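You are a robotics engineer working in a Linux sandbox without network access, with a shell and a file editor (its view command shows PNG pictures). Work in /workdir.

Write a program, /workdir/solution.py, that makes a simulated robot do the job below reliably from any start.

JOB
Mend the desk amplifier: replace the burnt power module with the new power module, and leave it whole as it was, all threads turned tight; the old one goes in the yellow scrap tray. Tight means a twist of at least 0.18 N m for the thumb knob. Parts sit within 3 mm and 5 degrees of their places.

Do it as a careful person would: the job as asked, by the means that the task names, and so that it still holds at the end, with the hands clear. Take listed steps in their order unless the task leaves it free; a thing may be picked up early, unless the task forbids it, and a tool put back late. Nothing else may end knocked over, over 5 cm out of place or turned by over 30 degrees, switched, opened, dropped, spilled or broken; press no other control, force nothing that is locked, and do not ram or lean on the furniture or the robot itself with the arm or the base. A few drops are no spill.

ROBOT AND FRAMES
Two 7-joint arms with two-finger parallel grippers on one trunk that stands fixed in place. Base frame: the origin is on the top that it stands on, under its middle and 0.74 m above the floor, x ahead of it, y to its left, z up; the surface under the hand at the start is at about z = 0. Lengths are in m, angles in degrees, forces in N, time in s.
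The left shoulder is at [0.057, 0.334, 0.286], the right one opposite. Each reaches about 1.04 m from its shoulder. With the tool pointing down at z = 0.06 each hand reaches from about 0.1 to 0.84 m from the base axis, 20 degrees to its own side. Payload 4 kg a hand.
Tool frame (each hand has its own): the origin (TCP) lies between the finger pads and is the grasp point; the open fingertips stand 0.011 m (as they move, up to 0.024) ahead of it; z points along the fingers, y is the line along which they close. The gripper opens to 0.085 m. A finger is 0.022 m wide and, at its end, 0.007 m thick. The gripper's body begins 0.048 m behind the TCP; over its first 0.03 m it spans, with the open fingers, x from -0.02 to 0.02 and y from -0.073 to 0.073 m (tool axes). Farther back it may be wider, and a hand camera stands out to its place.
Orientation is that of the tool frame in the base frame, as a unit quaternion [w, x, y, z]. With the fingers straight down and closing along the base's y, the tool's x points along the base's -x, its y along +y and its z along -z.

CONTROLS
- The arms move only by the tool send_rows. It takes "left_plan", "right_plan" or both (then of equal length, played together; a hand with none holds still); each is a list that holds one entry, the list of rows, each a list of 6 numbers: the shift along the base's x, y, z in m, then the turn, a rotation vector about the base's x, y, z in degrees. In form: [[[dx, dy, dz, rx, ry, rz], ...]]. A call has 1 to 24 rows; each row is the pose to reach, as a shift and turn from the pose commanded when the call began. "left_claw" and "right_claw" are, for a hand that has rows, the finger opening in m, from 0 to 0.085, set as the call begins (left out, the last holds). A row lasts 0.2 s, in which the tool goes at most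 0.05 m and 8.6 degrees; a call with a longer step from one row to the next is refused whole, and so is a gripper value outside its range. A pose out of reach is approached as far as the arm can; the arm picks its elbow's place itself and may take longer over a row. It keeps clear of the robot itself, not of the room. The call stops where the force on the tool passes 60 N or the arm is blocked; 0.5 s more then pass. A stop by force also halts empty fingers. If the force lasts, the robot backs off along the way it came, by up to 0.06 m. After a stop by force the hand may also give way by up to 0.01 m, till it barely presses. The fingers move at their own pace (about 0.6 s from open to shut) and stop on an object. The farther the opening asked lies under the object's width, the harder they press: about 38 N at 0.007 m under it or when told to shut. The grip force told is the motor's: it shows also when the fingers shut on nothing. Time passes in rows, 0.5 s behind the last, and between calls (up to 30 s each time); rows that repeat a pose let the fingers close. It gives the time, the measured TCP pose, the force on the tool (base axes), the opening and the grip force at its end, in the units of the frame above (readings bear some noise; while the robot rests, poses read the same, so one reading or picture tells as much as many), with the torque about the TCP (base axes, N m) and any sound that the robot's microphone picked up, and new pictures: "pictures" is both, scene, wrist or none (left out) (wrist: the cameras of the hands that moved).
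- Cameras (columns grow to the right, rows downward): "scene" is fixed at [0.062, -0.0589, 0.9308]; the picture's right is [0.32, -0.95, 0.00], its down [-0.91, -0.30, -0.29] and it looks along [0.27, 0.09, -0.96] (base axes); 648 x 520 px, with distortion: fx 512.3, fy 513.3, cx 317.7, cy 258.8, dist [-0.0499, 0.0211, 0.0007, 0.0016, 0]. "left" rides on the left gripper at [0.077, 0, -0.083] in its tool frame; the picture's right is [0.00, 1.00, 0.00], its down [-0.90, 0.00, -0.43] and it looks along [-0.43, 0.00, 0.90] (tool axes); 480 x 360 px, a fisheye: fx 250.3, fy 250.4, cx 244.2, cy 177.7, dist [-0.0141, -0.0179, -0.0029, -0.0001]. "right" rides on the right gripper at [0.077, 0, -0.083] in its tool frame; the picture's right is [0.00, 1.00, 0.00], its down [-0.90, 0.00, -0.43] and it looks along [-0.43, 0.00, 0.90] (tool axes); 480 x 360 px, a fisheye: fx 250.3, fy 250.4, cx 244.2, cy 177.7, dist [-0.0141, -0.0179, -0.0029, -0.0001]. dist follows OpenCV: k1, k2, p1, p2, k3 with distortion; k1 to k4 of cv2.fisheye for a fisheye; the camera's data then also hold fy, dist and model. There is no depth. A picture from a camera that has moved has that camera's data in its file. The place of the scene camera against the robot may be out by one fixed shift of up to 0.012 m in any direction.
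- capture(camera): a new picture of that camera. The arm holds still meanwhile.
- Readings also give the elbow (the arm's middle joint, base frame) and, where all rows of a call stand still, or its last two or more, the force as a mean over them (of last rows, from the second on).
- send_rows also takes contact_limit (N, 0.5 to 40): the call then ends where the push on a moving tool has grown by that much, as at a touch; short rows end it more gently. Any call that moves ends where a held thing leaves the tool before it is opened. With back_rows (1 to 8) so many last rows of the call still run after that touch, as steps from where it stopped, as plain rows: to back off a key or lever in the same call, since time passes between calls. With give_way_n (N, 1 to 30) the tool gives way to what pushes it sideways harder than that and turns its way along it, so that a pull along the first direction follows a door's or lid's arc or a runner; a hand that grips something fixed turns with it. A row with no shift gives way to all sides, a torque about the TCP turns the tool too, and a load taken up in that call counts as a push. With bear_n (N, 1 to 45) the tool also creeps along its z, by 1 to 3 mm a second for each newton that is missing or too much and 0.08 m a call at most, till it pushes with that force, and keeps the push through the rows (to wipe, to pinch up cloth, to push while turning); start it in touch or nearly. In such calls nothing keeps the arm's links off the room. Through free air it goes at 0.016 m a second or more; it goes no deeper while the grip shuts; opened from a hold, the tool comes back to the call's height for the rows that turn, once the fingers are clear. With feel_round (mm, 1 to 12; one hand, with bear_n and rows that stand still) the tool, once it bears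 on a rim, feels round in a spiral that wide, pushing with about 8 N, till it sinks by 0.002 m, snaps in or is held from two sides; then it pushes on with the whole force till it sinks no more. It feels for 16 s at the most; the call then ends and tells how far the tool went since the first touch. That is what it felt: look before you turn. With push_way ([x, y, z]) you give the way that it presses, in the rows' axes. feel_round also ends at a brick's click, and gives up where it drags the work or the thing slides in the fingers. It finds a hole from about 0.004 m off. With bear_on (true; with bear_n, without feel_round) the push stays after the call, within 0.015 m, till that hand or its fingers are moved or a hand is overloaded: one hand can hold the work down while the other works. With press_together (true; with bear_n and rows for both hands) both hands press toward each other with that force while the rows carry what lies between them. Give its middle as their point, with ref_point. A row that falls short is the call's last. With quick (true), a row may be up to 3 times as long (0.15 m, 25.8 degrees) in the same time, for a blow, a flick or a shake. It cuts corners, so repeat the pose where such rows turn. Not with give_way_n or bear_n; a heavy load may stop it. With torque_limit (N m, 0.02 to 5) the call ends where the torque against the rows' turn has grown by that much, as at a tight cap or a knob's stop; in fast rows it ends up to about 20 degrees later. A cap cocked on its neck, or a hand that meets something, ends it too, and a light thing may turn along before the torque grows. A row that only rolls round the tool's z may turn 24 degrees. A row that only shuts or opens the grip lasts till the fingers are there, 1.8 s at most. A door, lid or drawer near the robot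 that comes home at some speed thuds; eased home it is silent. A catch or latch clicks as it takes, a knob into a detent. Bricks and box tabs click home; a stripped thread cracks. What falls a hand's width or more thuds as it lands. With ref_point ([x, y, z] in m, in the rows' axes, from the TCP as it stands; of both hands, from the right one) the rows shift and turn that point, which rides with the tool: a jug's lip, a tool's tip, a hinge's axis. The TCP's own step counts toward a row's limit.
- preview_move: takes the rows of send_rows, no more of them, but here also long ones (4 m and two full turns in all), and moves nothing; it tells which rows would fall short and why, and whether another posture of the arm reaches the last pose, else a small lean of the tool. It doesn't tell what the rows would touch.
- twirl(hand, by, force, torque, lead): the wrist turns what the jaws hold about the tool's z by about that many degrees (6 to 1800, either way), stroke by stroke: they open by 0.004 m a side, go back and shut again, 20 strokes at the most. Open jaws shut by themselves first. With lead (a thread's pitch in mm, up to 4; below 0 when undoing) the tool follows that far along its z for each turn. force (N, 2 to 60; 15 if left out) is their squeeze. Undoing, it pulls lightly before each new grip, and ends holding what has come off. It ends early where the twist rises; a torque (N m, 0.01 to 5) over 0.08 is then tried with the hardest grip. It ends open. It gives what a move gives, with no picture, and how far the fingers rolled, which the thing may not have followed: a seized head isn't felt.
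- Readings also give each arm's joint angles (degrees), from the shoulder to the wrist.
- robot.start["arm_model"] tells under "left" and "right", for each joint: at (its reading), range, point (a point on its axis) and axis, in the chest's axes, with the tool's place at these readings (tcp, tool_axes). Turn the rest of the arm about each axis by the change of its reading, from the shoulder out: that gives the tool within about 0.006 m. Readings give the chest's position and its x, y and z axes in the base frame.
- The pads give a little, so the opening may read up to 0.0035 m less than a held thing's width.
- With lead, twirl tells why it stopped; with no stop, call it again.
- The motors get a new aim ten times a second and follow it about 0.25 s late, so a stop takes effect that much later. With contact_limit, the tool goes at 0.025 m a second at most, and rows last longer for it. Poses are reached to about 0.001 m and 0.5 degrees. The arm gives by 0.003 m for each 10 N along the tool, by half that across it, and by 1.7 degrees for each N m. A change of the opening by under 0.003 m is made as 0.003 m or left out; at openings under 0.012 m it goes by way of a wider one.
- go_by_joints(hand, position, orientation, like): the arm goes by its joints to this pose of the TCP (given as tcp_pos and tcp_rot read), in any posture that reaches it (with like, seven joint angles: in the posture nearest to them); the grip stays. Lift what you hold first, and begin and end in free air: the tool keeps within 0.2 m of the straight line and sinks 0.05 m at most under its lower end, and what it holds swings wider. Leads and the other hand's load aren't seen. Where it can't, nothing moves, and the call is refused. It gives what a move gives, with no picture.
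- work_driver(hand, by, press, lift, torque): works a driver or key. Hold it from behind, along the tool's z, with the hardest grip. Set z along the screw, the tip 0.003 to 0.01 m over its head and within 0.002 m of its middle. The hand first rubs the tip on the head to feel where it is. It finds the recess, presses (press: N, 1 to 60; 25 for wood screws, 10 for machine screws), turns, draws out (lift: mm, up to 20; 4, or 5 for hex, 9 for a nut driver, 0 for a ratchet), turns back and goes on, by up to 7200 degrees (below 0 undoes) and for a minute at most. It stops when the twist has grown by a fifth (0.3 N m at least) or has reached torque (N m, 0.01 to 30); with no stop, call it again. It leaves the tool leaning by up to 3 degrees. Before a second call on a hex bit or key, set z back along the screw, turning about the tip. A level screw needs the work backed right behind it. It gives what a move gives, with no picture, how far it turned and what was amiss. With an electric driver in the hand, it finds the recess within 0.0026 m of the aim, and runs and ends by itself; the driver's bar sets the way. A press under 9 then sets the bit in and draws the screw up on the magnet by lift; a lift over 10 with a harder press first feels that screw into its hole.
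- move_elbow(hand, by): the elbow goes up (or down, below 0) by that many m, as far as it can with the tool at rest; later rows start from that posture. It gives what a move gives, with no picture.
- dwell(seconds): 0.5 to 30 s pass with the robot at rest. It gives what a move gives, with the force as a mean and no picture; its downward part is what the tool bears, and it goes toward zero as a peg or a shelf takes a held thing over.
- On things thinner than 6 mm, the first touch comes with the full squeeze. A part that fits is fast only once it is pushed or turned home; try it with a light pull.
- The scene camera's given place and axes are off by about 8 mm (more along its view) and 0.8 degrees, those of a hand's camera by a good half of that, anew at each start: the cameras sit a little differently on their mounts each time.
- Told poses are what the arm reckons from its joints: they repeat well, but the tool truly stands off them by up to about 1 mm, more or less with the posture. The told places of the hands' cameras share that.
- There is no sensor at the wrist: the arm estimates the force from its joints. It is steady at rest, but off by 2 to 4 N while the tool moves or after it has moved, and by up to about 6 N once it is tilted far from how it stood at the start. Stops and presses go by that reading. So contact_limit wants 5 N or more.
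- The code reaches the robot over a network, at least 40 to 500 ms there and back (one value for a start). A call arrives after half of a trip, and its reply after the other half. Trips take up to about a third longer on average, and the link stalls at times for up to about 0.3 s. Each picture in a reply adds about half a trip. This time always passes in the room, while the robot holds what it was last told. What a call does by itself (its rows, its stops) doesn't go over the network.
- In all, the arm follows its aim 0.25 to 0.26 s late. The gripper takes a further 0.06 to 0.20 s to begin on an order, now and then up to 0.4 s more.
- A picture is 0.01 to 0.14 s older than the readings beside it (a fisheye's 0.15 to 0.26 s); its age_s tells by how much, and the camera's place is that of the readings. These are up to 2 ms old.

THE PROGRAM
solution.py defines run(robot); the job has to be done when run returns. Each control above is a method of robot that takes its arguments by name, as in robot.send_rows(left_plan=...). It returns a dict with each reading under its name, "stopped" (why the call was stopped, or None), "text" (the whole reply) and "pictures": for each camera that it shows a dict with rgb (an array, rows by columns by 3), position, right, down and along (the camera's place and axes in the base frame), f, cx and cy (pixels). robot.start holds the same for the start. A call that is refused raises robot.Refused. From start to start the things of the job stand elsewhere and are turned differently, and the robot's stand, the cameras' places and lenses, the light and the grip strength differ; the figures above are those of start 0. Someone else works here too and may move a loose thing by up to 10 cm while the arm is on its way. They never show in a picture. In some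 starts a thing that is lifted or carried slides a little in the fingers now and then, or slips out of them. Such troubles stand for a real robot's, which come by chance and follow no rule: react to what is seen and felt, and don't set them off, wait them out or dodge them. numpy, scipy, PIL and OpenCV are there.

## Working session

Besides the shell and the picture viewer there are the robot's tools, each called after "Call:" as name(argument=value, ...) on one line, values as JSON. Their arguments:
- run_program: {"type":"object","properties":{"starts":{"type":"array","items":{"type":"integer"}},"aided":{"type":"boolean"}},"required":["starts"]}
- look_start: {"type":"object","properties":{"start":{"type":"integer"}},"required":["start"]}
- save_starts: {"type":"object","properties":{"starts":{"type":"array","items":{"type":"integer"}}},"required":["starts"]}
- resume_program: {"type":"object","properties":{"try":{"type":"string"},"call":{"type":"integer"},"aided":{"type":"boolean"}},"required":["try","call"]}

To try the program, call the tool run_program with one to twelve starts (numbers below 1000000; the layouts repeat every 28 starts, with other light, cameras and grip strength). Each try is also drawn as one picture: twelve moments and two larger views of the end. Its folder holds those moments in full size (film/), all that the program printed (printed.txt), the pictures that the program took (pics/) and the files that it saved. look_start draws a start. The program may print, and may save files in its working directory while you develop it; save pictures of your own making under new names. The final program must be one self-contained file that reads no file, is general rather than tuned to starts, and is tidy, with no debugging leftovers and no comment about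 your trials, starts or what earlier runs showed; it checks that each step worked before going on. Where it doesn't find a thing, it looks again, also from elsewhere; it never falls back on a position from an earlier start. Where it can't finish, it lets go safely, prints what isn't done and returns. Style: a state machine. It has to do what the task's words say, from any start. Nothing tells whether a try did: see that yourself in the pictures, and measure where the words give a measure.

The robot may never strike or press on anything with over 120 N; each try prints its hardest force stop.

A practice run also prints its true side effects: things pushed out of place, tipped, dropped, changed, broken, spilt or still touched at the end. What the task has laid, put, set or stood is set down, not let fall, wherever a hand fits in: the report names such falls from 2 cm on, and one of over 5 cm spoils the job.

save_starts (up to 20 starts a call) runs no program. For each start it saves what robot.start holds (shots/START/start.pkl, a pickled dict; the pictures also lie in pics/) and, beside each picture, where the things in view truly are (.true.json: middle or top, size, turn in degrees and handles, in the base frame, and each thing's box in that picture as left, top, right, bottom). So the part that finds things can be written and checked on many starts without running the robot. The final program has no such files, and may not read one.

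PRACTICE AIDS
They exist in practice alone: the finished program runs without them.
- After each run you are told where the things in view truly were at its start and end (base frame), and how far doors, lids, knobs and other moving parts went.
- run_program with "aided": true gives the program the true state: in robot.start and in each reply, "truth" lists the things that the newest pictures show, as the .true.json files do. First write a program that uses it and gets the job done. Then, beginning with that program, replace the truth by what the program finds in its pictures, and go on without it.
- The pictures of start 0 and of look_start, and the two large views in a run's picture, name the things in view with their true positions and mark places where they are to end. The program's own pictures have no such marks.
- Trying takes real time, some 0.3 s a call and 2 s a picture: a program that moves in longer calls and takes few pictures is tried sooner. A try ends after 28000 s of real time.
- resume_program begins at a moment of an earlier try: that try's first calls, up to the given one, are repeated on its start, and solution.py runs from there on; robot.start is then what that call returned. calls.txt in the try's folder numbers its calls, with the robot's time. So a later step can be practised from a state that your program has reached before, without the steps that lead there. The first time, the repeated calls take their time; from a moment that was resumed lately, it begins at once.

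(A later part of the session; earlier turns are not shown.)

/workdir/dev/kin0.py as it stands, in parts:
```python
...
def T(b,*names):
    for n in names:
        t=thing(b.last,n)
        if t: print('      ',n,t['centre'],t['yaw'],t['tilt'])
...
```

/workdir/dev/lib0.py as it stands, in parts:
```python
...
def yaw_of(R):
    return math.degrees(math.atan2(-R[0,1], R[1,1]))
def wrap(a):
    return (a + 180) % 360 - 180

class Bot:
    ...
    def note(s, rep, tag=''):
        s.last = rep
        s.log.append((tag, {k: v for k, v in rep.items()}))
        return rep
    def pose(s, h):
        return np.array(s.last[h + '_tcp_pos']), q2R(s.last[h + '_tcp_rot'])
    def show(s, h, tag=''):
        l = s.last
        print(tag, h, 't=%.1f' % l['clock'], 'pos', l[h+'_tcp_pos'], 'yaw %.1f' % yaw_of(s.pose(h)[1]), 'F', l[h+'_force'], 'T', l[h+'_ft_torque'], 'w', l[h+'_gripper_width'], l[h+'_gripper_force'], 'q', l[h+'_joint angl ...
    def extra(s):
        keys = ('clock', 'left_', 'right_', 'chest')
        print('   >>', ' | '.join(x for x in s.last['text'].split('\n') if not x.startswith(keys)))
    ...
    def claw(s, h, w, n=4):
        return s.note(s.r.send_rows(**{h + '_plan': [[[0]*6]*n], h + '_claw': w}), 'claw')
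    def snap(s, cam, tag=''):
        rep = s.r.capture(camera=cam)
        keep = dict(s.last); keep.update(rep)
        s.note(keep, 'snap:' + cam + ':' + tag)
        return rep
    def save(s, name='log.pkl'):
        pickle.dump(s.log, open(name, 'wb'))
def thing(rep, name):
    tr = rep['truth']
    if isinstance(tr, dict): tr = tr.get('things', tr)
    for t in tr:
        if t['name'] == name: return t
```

Call:
resume_program(try="runs/013_start0", call=440, aided=true)

```text
start 0: the program ran to its end; ended at 1060 s after 61 calls; force stops 0; side effects: amp knob is still touched; picture: runs/014_start0/film.png
truly, at the start (base frame, m): amplifier case middle [0.247, 0.004, 0.04], turned -78.0 degrees; amplifier lid middle [0.247, 0.004, 0.055], turned -78.0 degrees; new power module middle [0.21, -0.174, 0.018], turned -38.0 degrees; thumb knob middle [0.247, 0.004, 0.075], turned -78.0 degrees; scrap tray top [0.25, 0.195, 0.004], turned -90.0 degrees; lid middle [0.42, 0.47, 0.23], turned -70.0 degrees; leaflet middle [0.534, 0.03, 0.133], turned -70.0 degrees; water bottle middle [0.42, 0.47, 0.127], turned -70.0 degrees; parts bin middle [0.62, 0.5, 0.083], turned -90.0 degrees; yellow scrap tray middle [0.25, 0.195, 0.012], turned -90.0 degrees; mug middle [0.28, 0.48, 0.068], turned -120.0 degrees; yellow mini breadboard middle [0.685, 0.53, 0.028], turned -78.0 degrees
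truly, at the end (base frame, m): amplifier case middle [0.241, 0.006, 0.04], turned -78.0 degrees; amplifier lid middle [0.241, 0.006, 0.055], turned -78.0 degrees; thumb knob middle [0.243, 0.004, 0.087], turned -93.0 degrees; burnt power module middle [0.254, 0.196, 0.022], turned -78.0 degrees; scrap tray top [0.25, 0.195, 0.004], turned -90.0 degrees; yellow scrap tray middle [0.25, 0.195, 0.012], turned -90.0 degrees; leaflet middle [0.534, 0.03, 0.133], turned -70.0 degrees
n row 9 (left hand): the force on the tool changed by as much as was asked; the commanded p None
(2, 0) t 1014.3 [  2.3  -0.2 104. ] 102.3 [ 1.3 -1.2  0.9] [0.12, 0.26, 0.07] 0.0269 stopped in row 11 (left hand): the force on the tool changed by as much as was asked; the commanded  None
(1, 0) t 1018.7 [  0.8  -0.2 103.9] 102.0 [ 1.1 -0.8  3. ] [0.02, 0.2, -0.1] 0.0269 stopped in row 10 (left hand): the force on the tool changed by as much as was asked; the commanded  None
(-1, 0) t 1023.0 [ -1.   -0.3 104. ] 102.0 [0.6 0.2 2.1] [-0.04, 0.09, -0.04] 0.0269 stopped in row 10 (left hand): the force on the tool changed by as much as was asked; the commanded  None
(-2, 0) t 1027.0 [ -1.8  -0.2 103.8] 102.0 [ 1.5 -0.8  1. ] [0.09, 0.26, 0.04] 0.0269 stopped in row 9 (left hand): the force on the tool changed by as much as was asked; the commanded p None
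(-3, 0) t 1031.3 [ -2.9  -0.2 103.7] 102.0 [-0.3 -0.1  2.5] [0.09, -0.03, 0.06] 0.0269 stopped in row 9 (left hand): the force on the tool changed by as much as was asked; the commanded p None
(0, 3) t 1035.5 [  0.3   2.6 103.7] 102.0 [-0.9  0.8  1.5] [-0.17, -0.12, 0.07] 0.0269 stopped in row 9 (left hand): the force on the tool changed by as much as was asked; the commanded p None
(0, 2) t 1039.5 [  0.    1.6 103.9] 101.4 [-0.7 -2.1  1.9] [0.32, -0.1, 0.04] 0.0269 stopped in row 8 (left hand): the force on the tool changed by as much as was asked; the commanded p None
(0, 1) t 1043.6 [  0.    1.5 103.9] 102.0 [-0.8  0.   3.3] [0.04, -0.16, 0.0] 0.0269 stopped in row 9 (left hand): the force on the tool changed by as much as was asked; the commanded p None
(0, -1) t 1048.0 [  0.   -1.8 103.9] 102.0 [-0.9 -2.5  3.1] [0.33, -0.14, 0.0] 0.0269 stopped in row 10 (left hand): the force on the tool changed by as much as was asked; the commanded  None
(0, -2) t 1052.0 [  0.3  -2.  103.7] 102.0 [-0.3 -0.5  1.5] [-0.03, -0.04, -0.02] 0.0269 stopped in row 9 (left hand): the force on the tool changed by as much as was asked; the commanded p None
(0, -3) t 1056.3 [ -0.4  -3.2 103.8] 102.0 [ 0.1 -0.4  1.4] [0.01, 0.03, -0.06] 0.0269 stopped in row 10 (left hand): the force on the tool changed by as much as was asked; the commanded  None
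(0, 0) t 1060.3 [  0.2  -0.1 103.7] 102.0 [ 1.7 -0.3  2.3] [0.06, 0.17, -0.07] 0.0269 stopped in row 8 (left hand): the force on the tool changed by as much as was asked; the commanded p None
       thumb knob [0.243, 0.004, 0.087] -93.0 0
       amplifier case [0.241, 0.006, 0.04] -78.0 0
```

```bash
cd /workdir; head -9 runs/014_start0/printed.txt | cut -c1-130; tail -2 runs/014_start0/calls.txt
```

```text
 left t=989.2 pos [0.4266, -0.2143, 0.0238] yaw 101.9 F [0.9, 0.9, 0.9] T [-0.16, 0.22, 0.06] w 0.0272 38.1 q [55.5, 63.3, -1.4, 5
       thumb knob [0.426, -0.215, 0.114] -93.0 2
 left t=991.1 pos [0.4258, -0.2152, 0.1305] yaw 101.9 F [0.4, -1.9, -1.8] T [0.27, 0.11, -0.1] w 0.0272 38.3 q [55.4, 56.9, -1.9, 
       thumb knob [0.243, 0.005, 0.113] -93.0 2
 left t=995.0 pos [0.243, 0.0045, 0.1299] yaw 101.9 F [-0.5, -1.2, -0.5] T [0.22, -0.14, -0.13] w 0.0272 37.5 q [58.4, 23.0, -2.9,
(0, 0) t 1001.1 [ 0.7  0.  97.9] 101.9 [-0.2  1.3  1.2] [-0.23, 0.06, 0.01] 0.0269 stopped in row 18 (left hand): the force on the
(4, 0) t 1005.8 [  3.7  -0.1 104. ] 102.3 [0.6 0.7 1.5] [-0.08, 0.1, -0.06] 0.0269 stopped in row 10 (left hand): the force on the
(3, 0) t 1009.8 [  3.   0. 104.] 101.9 [-1.3 -0.4  2.8] [0.03, -0.15, -0.01] 0.0269 stopped in row 9 (left hand): the force on the
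(2, 0) t 1014.3 [  2.3  -0.2 104. ] 102.3 [ 1.3 -1.2  0.9] [0.12, 0.26, 0.07] 0.0269 stopped in row 11 (left hand): the force on t
500 1060.3 s send_rows
501 1060.4 s capture
```

```bash
cd /workdir; python3 - <<'E'
import pickle,cv2,numpy as np
L=pickle.load(open('runs/014_start0/log.pkl','rb'))
for t,r in L[12:26]:
    k=[(x['centre'],x['tilt']) for x in r.get('truth',[]) if x['name'] in('thumb knob','amplifier case')]
    print(t,r['clock'],r['left_tcp_pos'],r['left_force'],k, r.get('heard'))
L0=pickle.load(open('runs/013_start0/log.pkl','rb'))
S=[r for t,r in L0[:9]+L if t.startswith('snap:left')]
print(len(S))
def im(i,s=1.0): return cv2.resize(S[i]['pictures']['left']['rgb'][:,:,::-1],None,fx=s,fy=s,interpolation=cv2.INTER_CUBIC)
cv2.imwrite('tmp/m.png',np.vstack([np.hstack([im(i) for i in r]) for r in ((0,1,4),(6,8,9))]))
E
sed -n '452,460p' runs/014_start0/calls.txt
```

```text
snap:left:knobhand 991.1 [0.4258, -0.2152, 0.1305] [0.4, -1.9, -1.8] [([0.243, 0.004, 0.04], 0), ([0.426, -0.215, 0.114], 2)] None
 995.0 [0.243, 0.0045, 0.1299] [-0.5, -1.2, -0.5] [([0.243, 0.004, 0.04], 0), ([0.243, 0.005, 0.113], 2)] None
snap:left:knobhand 995.0 [0.243, 0.0045, 0.1299] [-0.5, -1.2, -0.5] [([0.243, 0.004, 0.04], 0), ([0.243, 0.005, 0.113], 2)] None
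move 996.0 [0.2426, 0.0044, 0.1094] [0.0, -0.6, 2.4] [([0.243, 0.004, 0.04], 0), ([0.243, 0.004, 0.093], 2)] None
move 997.0 [0.2437, 0.0036, 0.1108] [1.5, 0.8, 1.7] [([0.243, 0.004, 0.04], 0), ([0.244, 0.004, 0.094], 2)] None
move 1001.1 [0.2437, 0.004, 0.0979] [-0.2, 1.3, 1.2] [([0.243, 0.004, 0.04], 0), ([0.244, 0.004, 0.081], 0)] None
move 1002.1 [0.243, 0.0038, 0.1103] [-0.4, 0.2, -0.3] [([0.241, 0.006, 0.04], 0), ([0.243, 0.004, 0.093], 0)] None
move 1003.1 [0.2468, 0.0042, 0.1097] [0.1, 0.0, 0.8] [([0.241, 0.006, 0.04], 0), ([0.247, 0.004, 0.093], 1)] None
move 1005.8 [0.2467, 0.0039, 0.104] [0.6, 0.7, 1.5] [([0.241, 0.006, 0.04], 0), ([0.247, 0.004, 0.087], 1)] None
move 1006.5 [0.2467, 0.004, 0.1092] [-0.1, -1.1, -1.4] [([0.241, 0.006, 0.04], 0), ([0.247, 0.004, 0.093], 1)] None
move 1007.5 [0.2468, 0.004, 0.1105] [0.0, -1.0, -2.7] [([0.241, 0.006, 0.04], 0), ([0.247, 0.004, 0.094], 1)] None
move 1009.8 [0.246, 0.004, 0.104] [-1.3, -0.4, 2.8] [([0.241, 0.006, 0.04], 0), ([0.246, 0.004, 0.087], 1)] None
move 1010.6 [0.2455, 0.0042, 0.1099] [0.6, -0.8, -0.5] [([0.241, 0.006, 0.04], 0), ([0.246, 0.004, 0.093], 1)] None
move 1011.6 [0.2455, 0.004, 0.1096] [-0.6, -0.6, 0.1] [([0.241, 0.006, 0.04], 0), ([0.246, 0.004, 0.093], 1)] None
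10
452 991.1 s send_rows
453 991.2 s capture
454 995.0 s go_by_joints
455 995.0 s capture
456 996.0 s send_rows
457 997.0 s send_rows
458 1001.1 s send_rows
459 1002.1 s send_rows
460 1003.1 s send_rows
```

View /workdir/tmp/m.png

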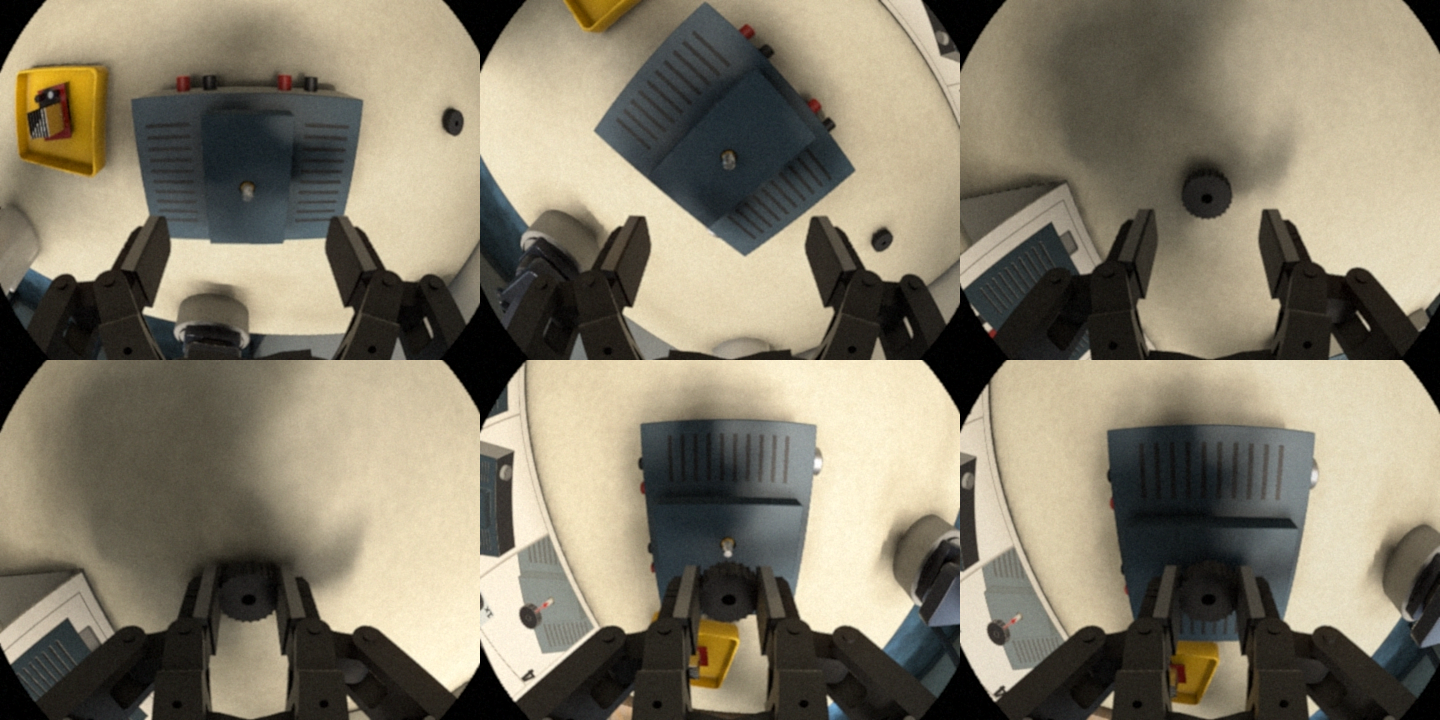

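```bash
cd /workdir; cat > dev/e1.py <<'E'
np.set_printoptions(suppress=True)
def run(robot):
    b = Bot(robot)
    try:
        b.note(robot.dwell(seconds=0.5))
        h='left'
        def rep(tag):
            b.show(h,tag); b.extra(); T(b,'thumb knob','amplifier case')
        for i in range(4):
            b.note(robot.twirl(hand=h, by=1800, force=20, lead=1.0, torque=0.25)); rep('twirl')
            if b.last['stopped']: break
        b.snap(h)
        b.claw(h,0.015); b.note(robot.dwell(seconds=1)); rep('shut')
        for i in range(8):
            b.note(robot.send_rows(left_plan=[[[0,0,0,0,0,-1]]*4])); print(i, round(yaw_of(b.pose(h)[1]),1), b.last[h+'_ft_torque']); T(b,'thumb knob','amplifier case')
    finally:
        b.save()
E
cat dev/lib0.py dev/kin0.py dev/e1.py > solution.py
```

```text
(no output)
```

Call:
resume_program(try="runs/014_start0", call=458, aided=true)

```text
start 0: the program ran to its end; ended at 1192 s after 15 calls; force stops 0; side effects: amp knob is still touched; picture: runs/015_start0/film.png
truly, at the start (base frame, m): amplifier case middle [0.247, 0.004, 0.04], turned -78.0 degrees; amplifier lid middle [0.247, 0.004, 0.055], turned -78.0 degrees; new power module middle [0.21, -0.174, 0.018], turned -38.0 degrees; thumb knob middle [0.247, 0.004, 0.075], turned -78.0 degrees; scrap tray top [0.25, 0.195, 0.004], turned -90.0 degrees; lid middle [0.42, 0.47, 0.23], turned -70.0 degrees; leaflet middle [0.534, 0.03, 0.133], turned -70.0 degrees; water bottle middle [0.42, 0.47, 0.127], turned -70.0 degrees; parts bin middle [0.62, 0.5, 0.083], turned -90.0 degrees; yellow scrap tray middle [0.25, 0.195, 0.012], turned -90.0 degrees; mug middle [0.28, 0.48, 0.068], turned -120.0 degrees; yellow mini breadboard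 middle [0.685, 0.53, 0.028], turned -78.0 degrees
truly, at the end (base frame, m): amplifier case middle [0.243, 0.003, 0.04], turned -78.0 degrees; amplifier lid middle [0.243, 0.004, 0.055], turned -78.0 degrees; thumb knob middle [0.244, 0.004, 0.075], turned -119.0 degrees; burnt power module middle [0.254, 0.196, 0.022], turned -78.0 degrees; scrap tray top [0.25, 0.195, 0.004], turned -90.0 degrees; yellow scrap tray middle [0.25, 0.195, 0.012], turned -90.0 degrees; leaflet middle [0.534, 0.03, 0.133], turned -70.0 degrees
69.5, 115.6, 56.0, 58.6, 163.1] stop None
   >> hardest press of base, trunk or arm so far: 84 N | stops so far: 2 | fingers rolled: 920.0 | strokes: 6
       thumb knob [0.244, 0.004, 0.078] 67.0 0
       amplifier case [0.243, 0.004, 0.04] -78.0 0
twirl left t=1136.6 pos [0.2433, 0.0039, 0.0933] yaw -98.2 F [0.1, -0.3, -0.6] T [0.0, -0.09, -0.05] w 0.0408 0.0 q [17.6, 50.7, -70.5, 115.4, 57.6, 60.5, 161.2] stop None
   >> hardest press of base, trunk or arm so far: 84 N | stops so far: 2 | fingers rolled: 900.0 | strokes: 6
       thumb knob [0.243, 0.004, 0.076] -113.0 0
       amplifier case [0.243, 0.004, 0.04] -78.0 0
twirl left t=1177.3 pos [0.2434, 0.0034, 0.0927] yaw -39.3 F [0.8, 0.6, -1.0] T [-0.15, 0.19, -0.24] w 0.0408 0.1 q [22.8, 42.0, -57.3, 115.8, 47.9, 50.2, 111.7] stop the twist at the wrist rose to the torque asked for
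   >> hardest press of base, trunk or arm so far: 84 N | stops so far: 2 | fingers rolled: 330.0 | strokes: 4 | stopped: the twist at the wrist rose to the torque asked for
       thumb knob [0.244, 0.004, 0.075] -114.0 0
       amplifier case [0.243, 0.003, 0.04] -78.0 0
shut left t=1180.5 pos [0.2434, 0.0035, 0.0926] yaw -39.2 F [0.8, 1.3, -1.6] T [-0.4, 0.37, -0.12] w 0.0269 37.7 q [22.7, 42.0, -57.4, 115.8, 47.8, 50.2, 111.7] stop None
   >> hardest press of base, trunk or arm so far: 84 N | stops so far: 2
       thumb knob [0.244, 0.004, 0.075] -114.0 0
       amplifier case [0.243, 0.003, 0.04] -78.0 0
0 -40.0 [-0.22, 0.29, -0.14]
       thumb knob [0.244, 0.004, 0.075] -114.0 0
       amplifier case [0.243, 0.003, 0.04] -78.0 0
1 -41.0 [-0.22, 0.22, -0.14]
       thumb knob [0.244, 0.004, 0.075] -115.0 0
       amplifier case [0.243, 0.003, 0.04] -78.0 0
2 -41.7 [-0.42, 0.18, -0.12]
       thumb knob [0.244, 0.004, 0.075] -116.0 0
       amplifier case [0.243, 0.003, 0.04] -78.0 0
3 -42.8 [-0.13, -0.03, -0.25]
       thumb knob [0.244, 0.004, 0.075] -116.0 0
       amplifier case [0.243, 0.003, 0.04] -78.0 0
4 -43.9 [-0.45, 0.32, -0.02]
       thumb knob [0.244, 0.004, 0.075] -117.0 0
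       amplifier case [0.243, 0.003, 0.04] -78.0 0
5 -44.7 [-0.29, 0.13, -0.12]
       thumb knob [0.244, 0.004, 0.075] -118.0 0
       amplifier case [0.243, 0.003, 0.04] -78.0 0
6 -45.9 [-0.32, 0.31, -0.03]
       thumb knob [0.244, 0.004, 0.075] -119.0 0
       amplifier case [0.243, 0.003, 0.04] -78.0 0
7 -46.7 [-0.11, 0.27, 0.03]
       thumb knob [0.244, 0.004, 0.075] -119.0 0
       amplifier case [0.243, 0.003, 0.04] -78.0 0
```

```bash
cd /workdir; head -9 runs/015_start0/printed.txt | cut -c1-400; tail -14 runs/015_start0/calls.txt | tr '\n' ';'
```

```text
twirl left t=1065.1 pos [0.2435, 0.0043, 0.0959] yaw -98.2 F [0.0, -0.2, -0.9] T [-0.05, -0.06, 0.04] w 0.0408 0.0 q [17.0, 49.4, -69.5, 115.6, 56.0, 58.6, 163.1] stop None
   >> hardest press of base, trunk or arm so far: 84 N | stops so far: 2 | fingers rolled: 920.0 | strokes: 6
       thumb knob [0.244, 0.004, 0.078] 67.0 0
       amplifier case [0.243, 0.004, 0.04] -78.0 0
twirl left t=1136.6 pos [0.2433, 0.0039, 0.0933] yaw -98.2 F [0.1, -0.3, -0.6] T [0.0, -0.09, -0.05] w 0.0408 0.0 q [17.6, 50.7, -70.5, 115.4, 57.6, 60.5, 161.2] stop None
   >> hardest press of base, trunk or arm so far: 84 N | stops so far: 2 | fingers rolled: 900.0 | strokes: 6
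       thumb knob [0.243, 0.004, 0.076] -113.0 0
       amplifier case [0.243, 0.004, 0.04] -78.0 0
twirl left t=1177.3 pos [0.2434, 0.0034, 0.0927] yaw -39.3 F [0.8, 0.6, -1.0] T [-0.15, 0.19, -0.24] w 0.0408 0.1 q [22.8, 42.0, -57.3, 115.8, 47.9, 50.2, 111.7] stop the twist at the wrist rose to the torque asked for
460 1065.1 s twirl;461 1136.6 s twirl;462 1177.3 s twirl;463 1177.4 s capture;464 1179.0 s send_rows;465 1180.5 s dwell;466 1181.9 s send_rows;467 1183.3 s send_rows;468 1184.7 s send_rows;469 1186.1 s send_rows;470 1187.5 s send_rows;471 1188.8 s send_rows;472 1191.0 s send_rows;473 1192.3 s send_rows;
```

```bash
cd /workdir; cat > dev/e1.py <<'E'
np.set_printoptions(suppress=True)
def run(robot):
    b = Bot(robot)
    try:
        b.note(robot.dwell(seconds=0.5))
        h='left'
        for d,n in ((3,20),(-3,55)):
            out=[]
            for i in range(n):
                b.note(robot.send_rows(left_plan=[[[0,0,0,0,0,d]]]))
                out.append('%.0f:%.2f k%d c%d%s'%(yaw_of(b.pose(h)[1]), b.last[h+'_ft_torque'][2], thing(b.last,'thumb knob')['yaw'],thing(b.last,'amplifier case')['yaw'], b.last.get('heard','')))
            print(' | '.join(out))
    finally:
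        b.save()
E
cat dev/lib0.py dev/kin0.py dev/e1.py > solution.py
```

```text
(no output)
```

Call:
resume_program(try="runs/015_start0", call=465, aided=true)

```text
start 0: the program ran to its end; ended at 1242 s after 76 calls; force stops 0; side effects: amp knob is still touched; picture: runs/016_start0/film.png
truly, at the start (base frame, m): amplifier case middle [0.247, 0.004, 0.04], turned -78.0 degrees; amplifier lid middle [0.247, 0.004, 0.055], turned -78.0 degrees; new power module middle [0.21, -0.174, 0.018], turned -38.0 degrees; thumb knob middle [0.247, 0.004, 0.075], turned -78.0 degrees; scrap tray top [0.25, 0.195, 0.004], turned -90.0 degrees; lid middle [0.42, 0.47, 0.23], turned -70.0 degrees; leaflet middle [0.534, 0.03, 0.133], turned -70.0 degrees; water bottle middle [0.42, 0.47, 0.127], turned -70.0 degrees; parts bin middle [0.62, 0.5, 0.083], turned -90.0 degrees; yellow scrap tray middle [0.25, 0.195, 0.012], turned -90.0 degrees; mug middle [0.28, 0.48, 0.068], turned -120.0 degrees; yellow mini breadboard middle [0.685, 0.53, 0.028], turned -78.0 degrees
truly, at the end (base frame, m): amplifier case middle [0.241, 0.004, 0.04], turned -144.0 degrees; amplifier lid middle [0.241, 0.004, 0.055], turned -144.0 degrees; thumb knob middle [0.241, 0.004, 0.075], turned 163.0 degrees; burnt power module middle [0.254, 0.196, 0.022], turned -78.0 degrees; scrap tray top [0.25, 0.195, 0.004], turned -90.0 degrees; yellow scrap tray middle [0.25, 0.195, 0.012], turned -90.0 degrees; leaflet middle [0.534, 0.03, 0.133], turned -70.0 degrees
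-37:-0.42 k-111 c-78 | -33:-0.33 k-108 c-78 | -30:-0.23 k-106 c-78 | -27:-0.22 k-102 c-78 | -24:-0.27 k-100 c-78 | -21:-0.25 k-97 c-78 | -18:-0.10 k-93 c-78 | -15:-0.33 k-91 c-78 | -12:-0.23 k-88 c-78 | -9:-0.18 k-84 c-78 | -6:-0.14 k-81 c-78 | -3:-0.15 k-78 c-78 | -0:-0.15 k-76 c-78 | 3:-0.09 k-73 c-78 | 6:-0.03 k-69 c-78 | 9:-0.07 k-66 c-78 | 12:-0.03 k-63 c-78 | 15:-0.02 k-61 c-78 | 18:-0.17 k-57 c-78 | 21:-0.15 k-55 c-78
18:-0.09 k-57 c-78 | 15:-0.08 k-61 c-78 | 12:-0.09 k-63 c-78 | 9:-0.09 k-66 c-78 | 6:-0.08 k-69 c-78 | 3:-0.06 k-73 c-78 | -0:-0.03 k-75 c-78 | -3:-0.07 k-78 c-78 | -6:0.05 k-81 c-78 | -9:0.13 k-84 c-78 | -12:0.09 k-87 c-78 | -15:0.03 k-90 c-78 | -18:0.04 k-93 c-78 | -21:0.05 k-96 c-78 | -24:0.05 k-99 c-78 | -27:0.08 k-102 c-78 | -30:0.02 k-105 c-78 | -33:-0.07 k-108 c-78 | -36:-0.10 k-110 c-78 | -39:0.00 k-113 c-78 | -42:0.24 k-116 c-78 | -44:0.09 k-117 c-78 | -48:-0.02 k-121 c-79 | -51:0.12 k-123 c-79 | -53:0.20 k-126 c-79 | -57:0.34 k-128 c-80 | -59:0.25 k-130 c-81 | -63:0.27 k-133 c-82 | -66:0.14 k-135 c-83 | -69:-0.01 k-137 c-85 | -72:0.01 k-139 c-87 | -74:-0.04 k-142 c-89 | -78:-0.07 k-145 c-92 | -81:-0.05 k-148 c-95 | -84:0.00 k-151 c-98 | -87:-0.05 k-153 c-101 | -90:0.10 k-156 c-103 | -93:0.11 k-159 c-106 | -96:0.09 k-161 c-108 | -99:0.19 k-164 c-111 | -102:0.05 k-167 c-114 | -105:0.03 k-169 c-116 | -108:0.04 k-171 c-118 | -111:-0.07 k-175 c-122 | -114:-0.03 k-177 c-124 | -117:0.16 k-180 c-127 | -120:0.05 k178 c-129 | -123:-0.03 k175 c-132 | -126:-0.04 k173 c-134 | -129:-0.06 k170 c-137 | -132:0.04 k167 c-140 | -135:-0.09 k164 c-143 | -135:0.05 k164 c-143 | -135:-0.01 k164 c-143 | -136:-0.14 k163 c-144
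```

```bash
cd /workdir; cat > dev/e1.py <<'E'
np.set_printoptions(suppress=True)
def run(robot):
    b = Bot(robot)
    try:
        b.note(robot.dwell(seconds=0.5))
        h='left'
        def rel(): return wrap(thing(b.last,'thumb knob')['yaw']-thing(b.last,'amplifier case')['yaw'])
        for tq in (0.1,0.18,0.25,0.3,0.1,0.18,0.25,0.3,0.25,0.35):
            b.note(robot.twirl(hand=h, by=-90, force=40, lead=-1.0)); r0=rel()
            b.note(robot.twirl(hand=h, by=240, force=20, lead=1.0, torque=tq))
            print(tq,r0,'->',rel(),'case',thing(b.last,'amplifier case')['yaw'],b.last['fingers rolled'],b.last['strokes'],b.last['stopped'],b.last[h+'_ft_torque'],b.last['clock'],b.last.get('heard'))
    finally:
        b.save()
E
cat dev/lib0.py dev/kin0.py dev/e1.py > solution.py
```

```text
(no output)
```

Call:
resume_program(try="runs/015_start0", call=465, aided=true)

```text
start 0: the program ran to its end; ended at 1450 s after 21 calls; force stops 0; side effects: none; picture: runs/017_start0/film.png
truly, at the start (base frame, m): amplifier case middle [0.247, 0.004, 0.04], turned -78.0 degrees; amplifier lid middle [0.247, 0.004, 0.055], turned -78.0 degrees; new power module middle [0.21, -0.174, 0.018], turned -38.0 degrees; thumb knob middle [0.247, 0.004, 0.075], turned -78.0 degrees; scrap tray top [0.25, 0.195, 0.004], turned -90.0 degrees; lid middle [0.42, 0.47, 0.23], turned -70.0 degrees; leaflet middle [0.534, 0.03, 0.133], turned -70.0 degrees; water bottle middle [0.42, 0.47, 0.127], turned -70.0 degrees; parts bin middle [0.62, 0.5, 0.083], turned -90.0 degrees; yellow scrap tray middle [0.25, 0.195, 0.012], turned -90.0 degrees; mug middle [0.28, 0.48, 0.068], turned -120.0 degrees; yellow mini breadboard middle [0.685, 0.53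, 0.028], turned -78.0 degrees
truly, at the end (base frame, m): amplifier case middle [0.243, 0.003, 0.04], turned -79.0 degrees; amplifier lid middle [0.243, 0.003, 0.055], turned -79.0 degrees; thumb knob middle [0.243, 0.003, 0.075], turned -129.0 degrees; burnt power module middle [0.254, 0.196, 0.022], turned -78.0 degrees; scrap tray top [0.25, 0.195, 0.004], turned -90.0 degrees; yellow scrap tray middle [0.25, 0.195, 0.012], turned -90.0 degrees; leaflet middle [0.534, 0.03, 0.133], turned -70.0 degrees
0.1 54.0 -> 17.0 case -78.0 28.0 2 the twist at the wrist rose to the torque asked for [0.22, -0.16, 0.0] 1209.8 None
0.18 107.0 -> -29.0 case -79.0 122.0 3 the twist at the wrist rose to the torque asked for [0.11, 0.11, -0.12] 1233.6 None
0.25 61.0 -> -40.0 case -79.0 93.0 3 the twist at the wrist rose to the torque asked for [-0.11, -0.11, -0.02] 1257.1 None
0.3 51.0 -> -44.0 case -79.0 73.0 3 the twist at the wrist rose to the torque asked for [-0.01, 0.08, -0.04] 1279.4 None
0.1 46.0 -> -24.0 case -79.0 61.0 3 the twist at the wrist rose to the torque asked for [0.3, -0.18, -0.05] 1308.5 None
0.18 66.0 -> -29.0 case -79.0 73.0 3 the twist at the wrist rose to the torque asked for [-0.22, 0.41, -0.13] 1330.5 None
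0.25 61.0 -> -35.0 case -79.0 73.0 3 the twist at the wrist rose to the torque asked for [-0.1, 0.18, -0.05] 1360.0 None
0.3 55.0 -> -42.0 case -79.0 73.0 3 the twist at the wrist rose to the torque asked for [-0.05, -0.02, -0.06] 1389.9 None
0.25 48.0 -> -44.0 case -79.0 73.0 3 the twist at the wrist rose to the torque asked for [0.06, 0.1, -0.01] 1420.2 None
0.35 46.0 -> -50.0 case -79.0 73.0 3 the twist at the wrist rose to the torque asked for [-0.06, -0.19, -0.1] 1450.1 None
```

```bash
cd /workdir
cat > dev/cam0.py <<'E'
def project(pic, P):
    P=np.asarray(P,float)
    A=np.array([pic['right'],pic['down'],pic['along']]); c=(P-pic['position'])@A.T
    k=pic['dist']
    if pic['model']=='fisheye':
        r=np.hypot(c[...,0],c[...,1]); t=np.arctan2(r,c[...,2]); t2=t*t
        s=t*(1+t2*(k[0]+t2*(k[1]+t2*(k[2]+t2*k[3]))))/np.maximum(r,1e-9)
        x,y=c[...,0]*s,c[...,1]*s
    else:
        a,b=c[...,0]/c[...,2],c[...,1]/c[...,2]; r2=a*a+b*b; d=1+k[0]*r2+k[1]*r2*r2
        x=a*d+2*k[2]*a*b+k[3]*(r2+2*a*a); y=b*d+k[2]*(r2+2*b*b)+2*k[3]*a*b
    return np.stack([pic['cx']+pic['f']*x,pic['cy']+pic['fy']*y],-1)
E
cat > tmp/a.py <<'E'
exec(open('dev/lib0.py').read()); exec(open('dev/cam0.py').read())
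def line(im,pic,a,b,col,sc):
    uv=project(pic,np.linspace(a,b,20))*sc
    cv2.polylines(im,[uv.astype(np.int32)],False,col,1,cv2.LINE_AA)
out=[]
for s in (24,27,4,11):
    pic=pickle.load(open(f'shots/{s}/start.pkl','rb'))['pictures']['scene']; sc=1.4
    im=cv2.resize(pic['rgb'][:,:,::-1],None,fx=sc,fy=sc)
    T=[(-0.06,-0.41,0),(0.70,-0.41,0),(0.70,0.39,0),(-0.06,0.39,0)]
    for i in range(4): line(im,pic,T[i],T[(i+1)%4],(0,0,255),sc)
    line(im,pic,(0,0,0),(0,0,1.0),(255,0,0),sc)
    line(im,pic,(0,0,0.1),(-0.15,0,0.75),(0,255,0),sc)
    line(im,pic,(0.08,0,0.09),(-0.1,0,0.09),(0,255,255),sc)
    for z in np.arange(0,1.01,0.1): cv2.circle(im,tuple((project(pic,[0,0,z])*sc).astype(int).tolist()),2,(255,0,0),-1)
    line(im,pic,(0.75,-0.45,-0.7),(0.75,-0.45,1.0),(255,0,255),sc)
    out.append(im)
cv2.imwrite('tmp/m.png',np.vstack([np.hstack(out[:2]),np.hstack(out[2:])]))
E
python3 tmp/a.py
```

```text
(no output)
```

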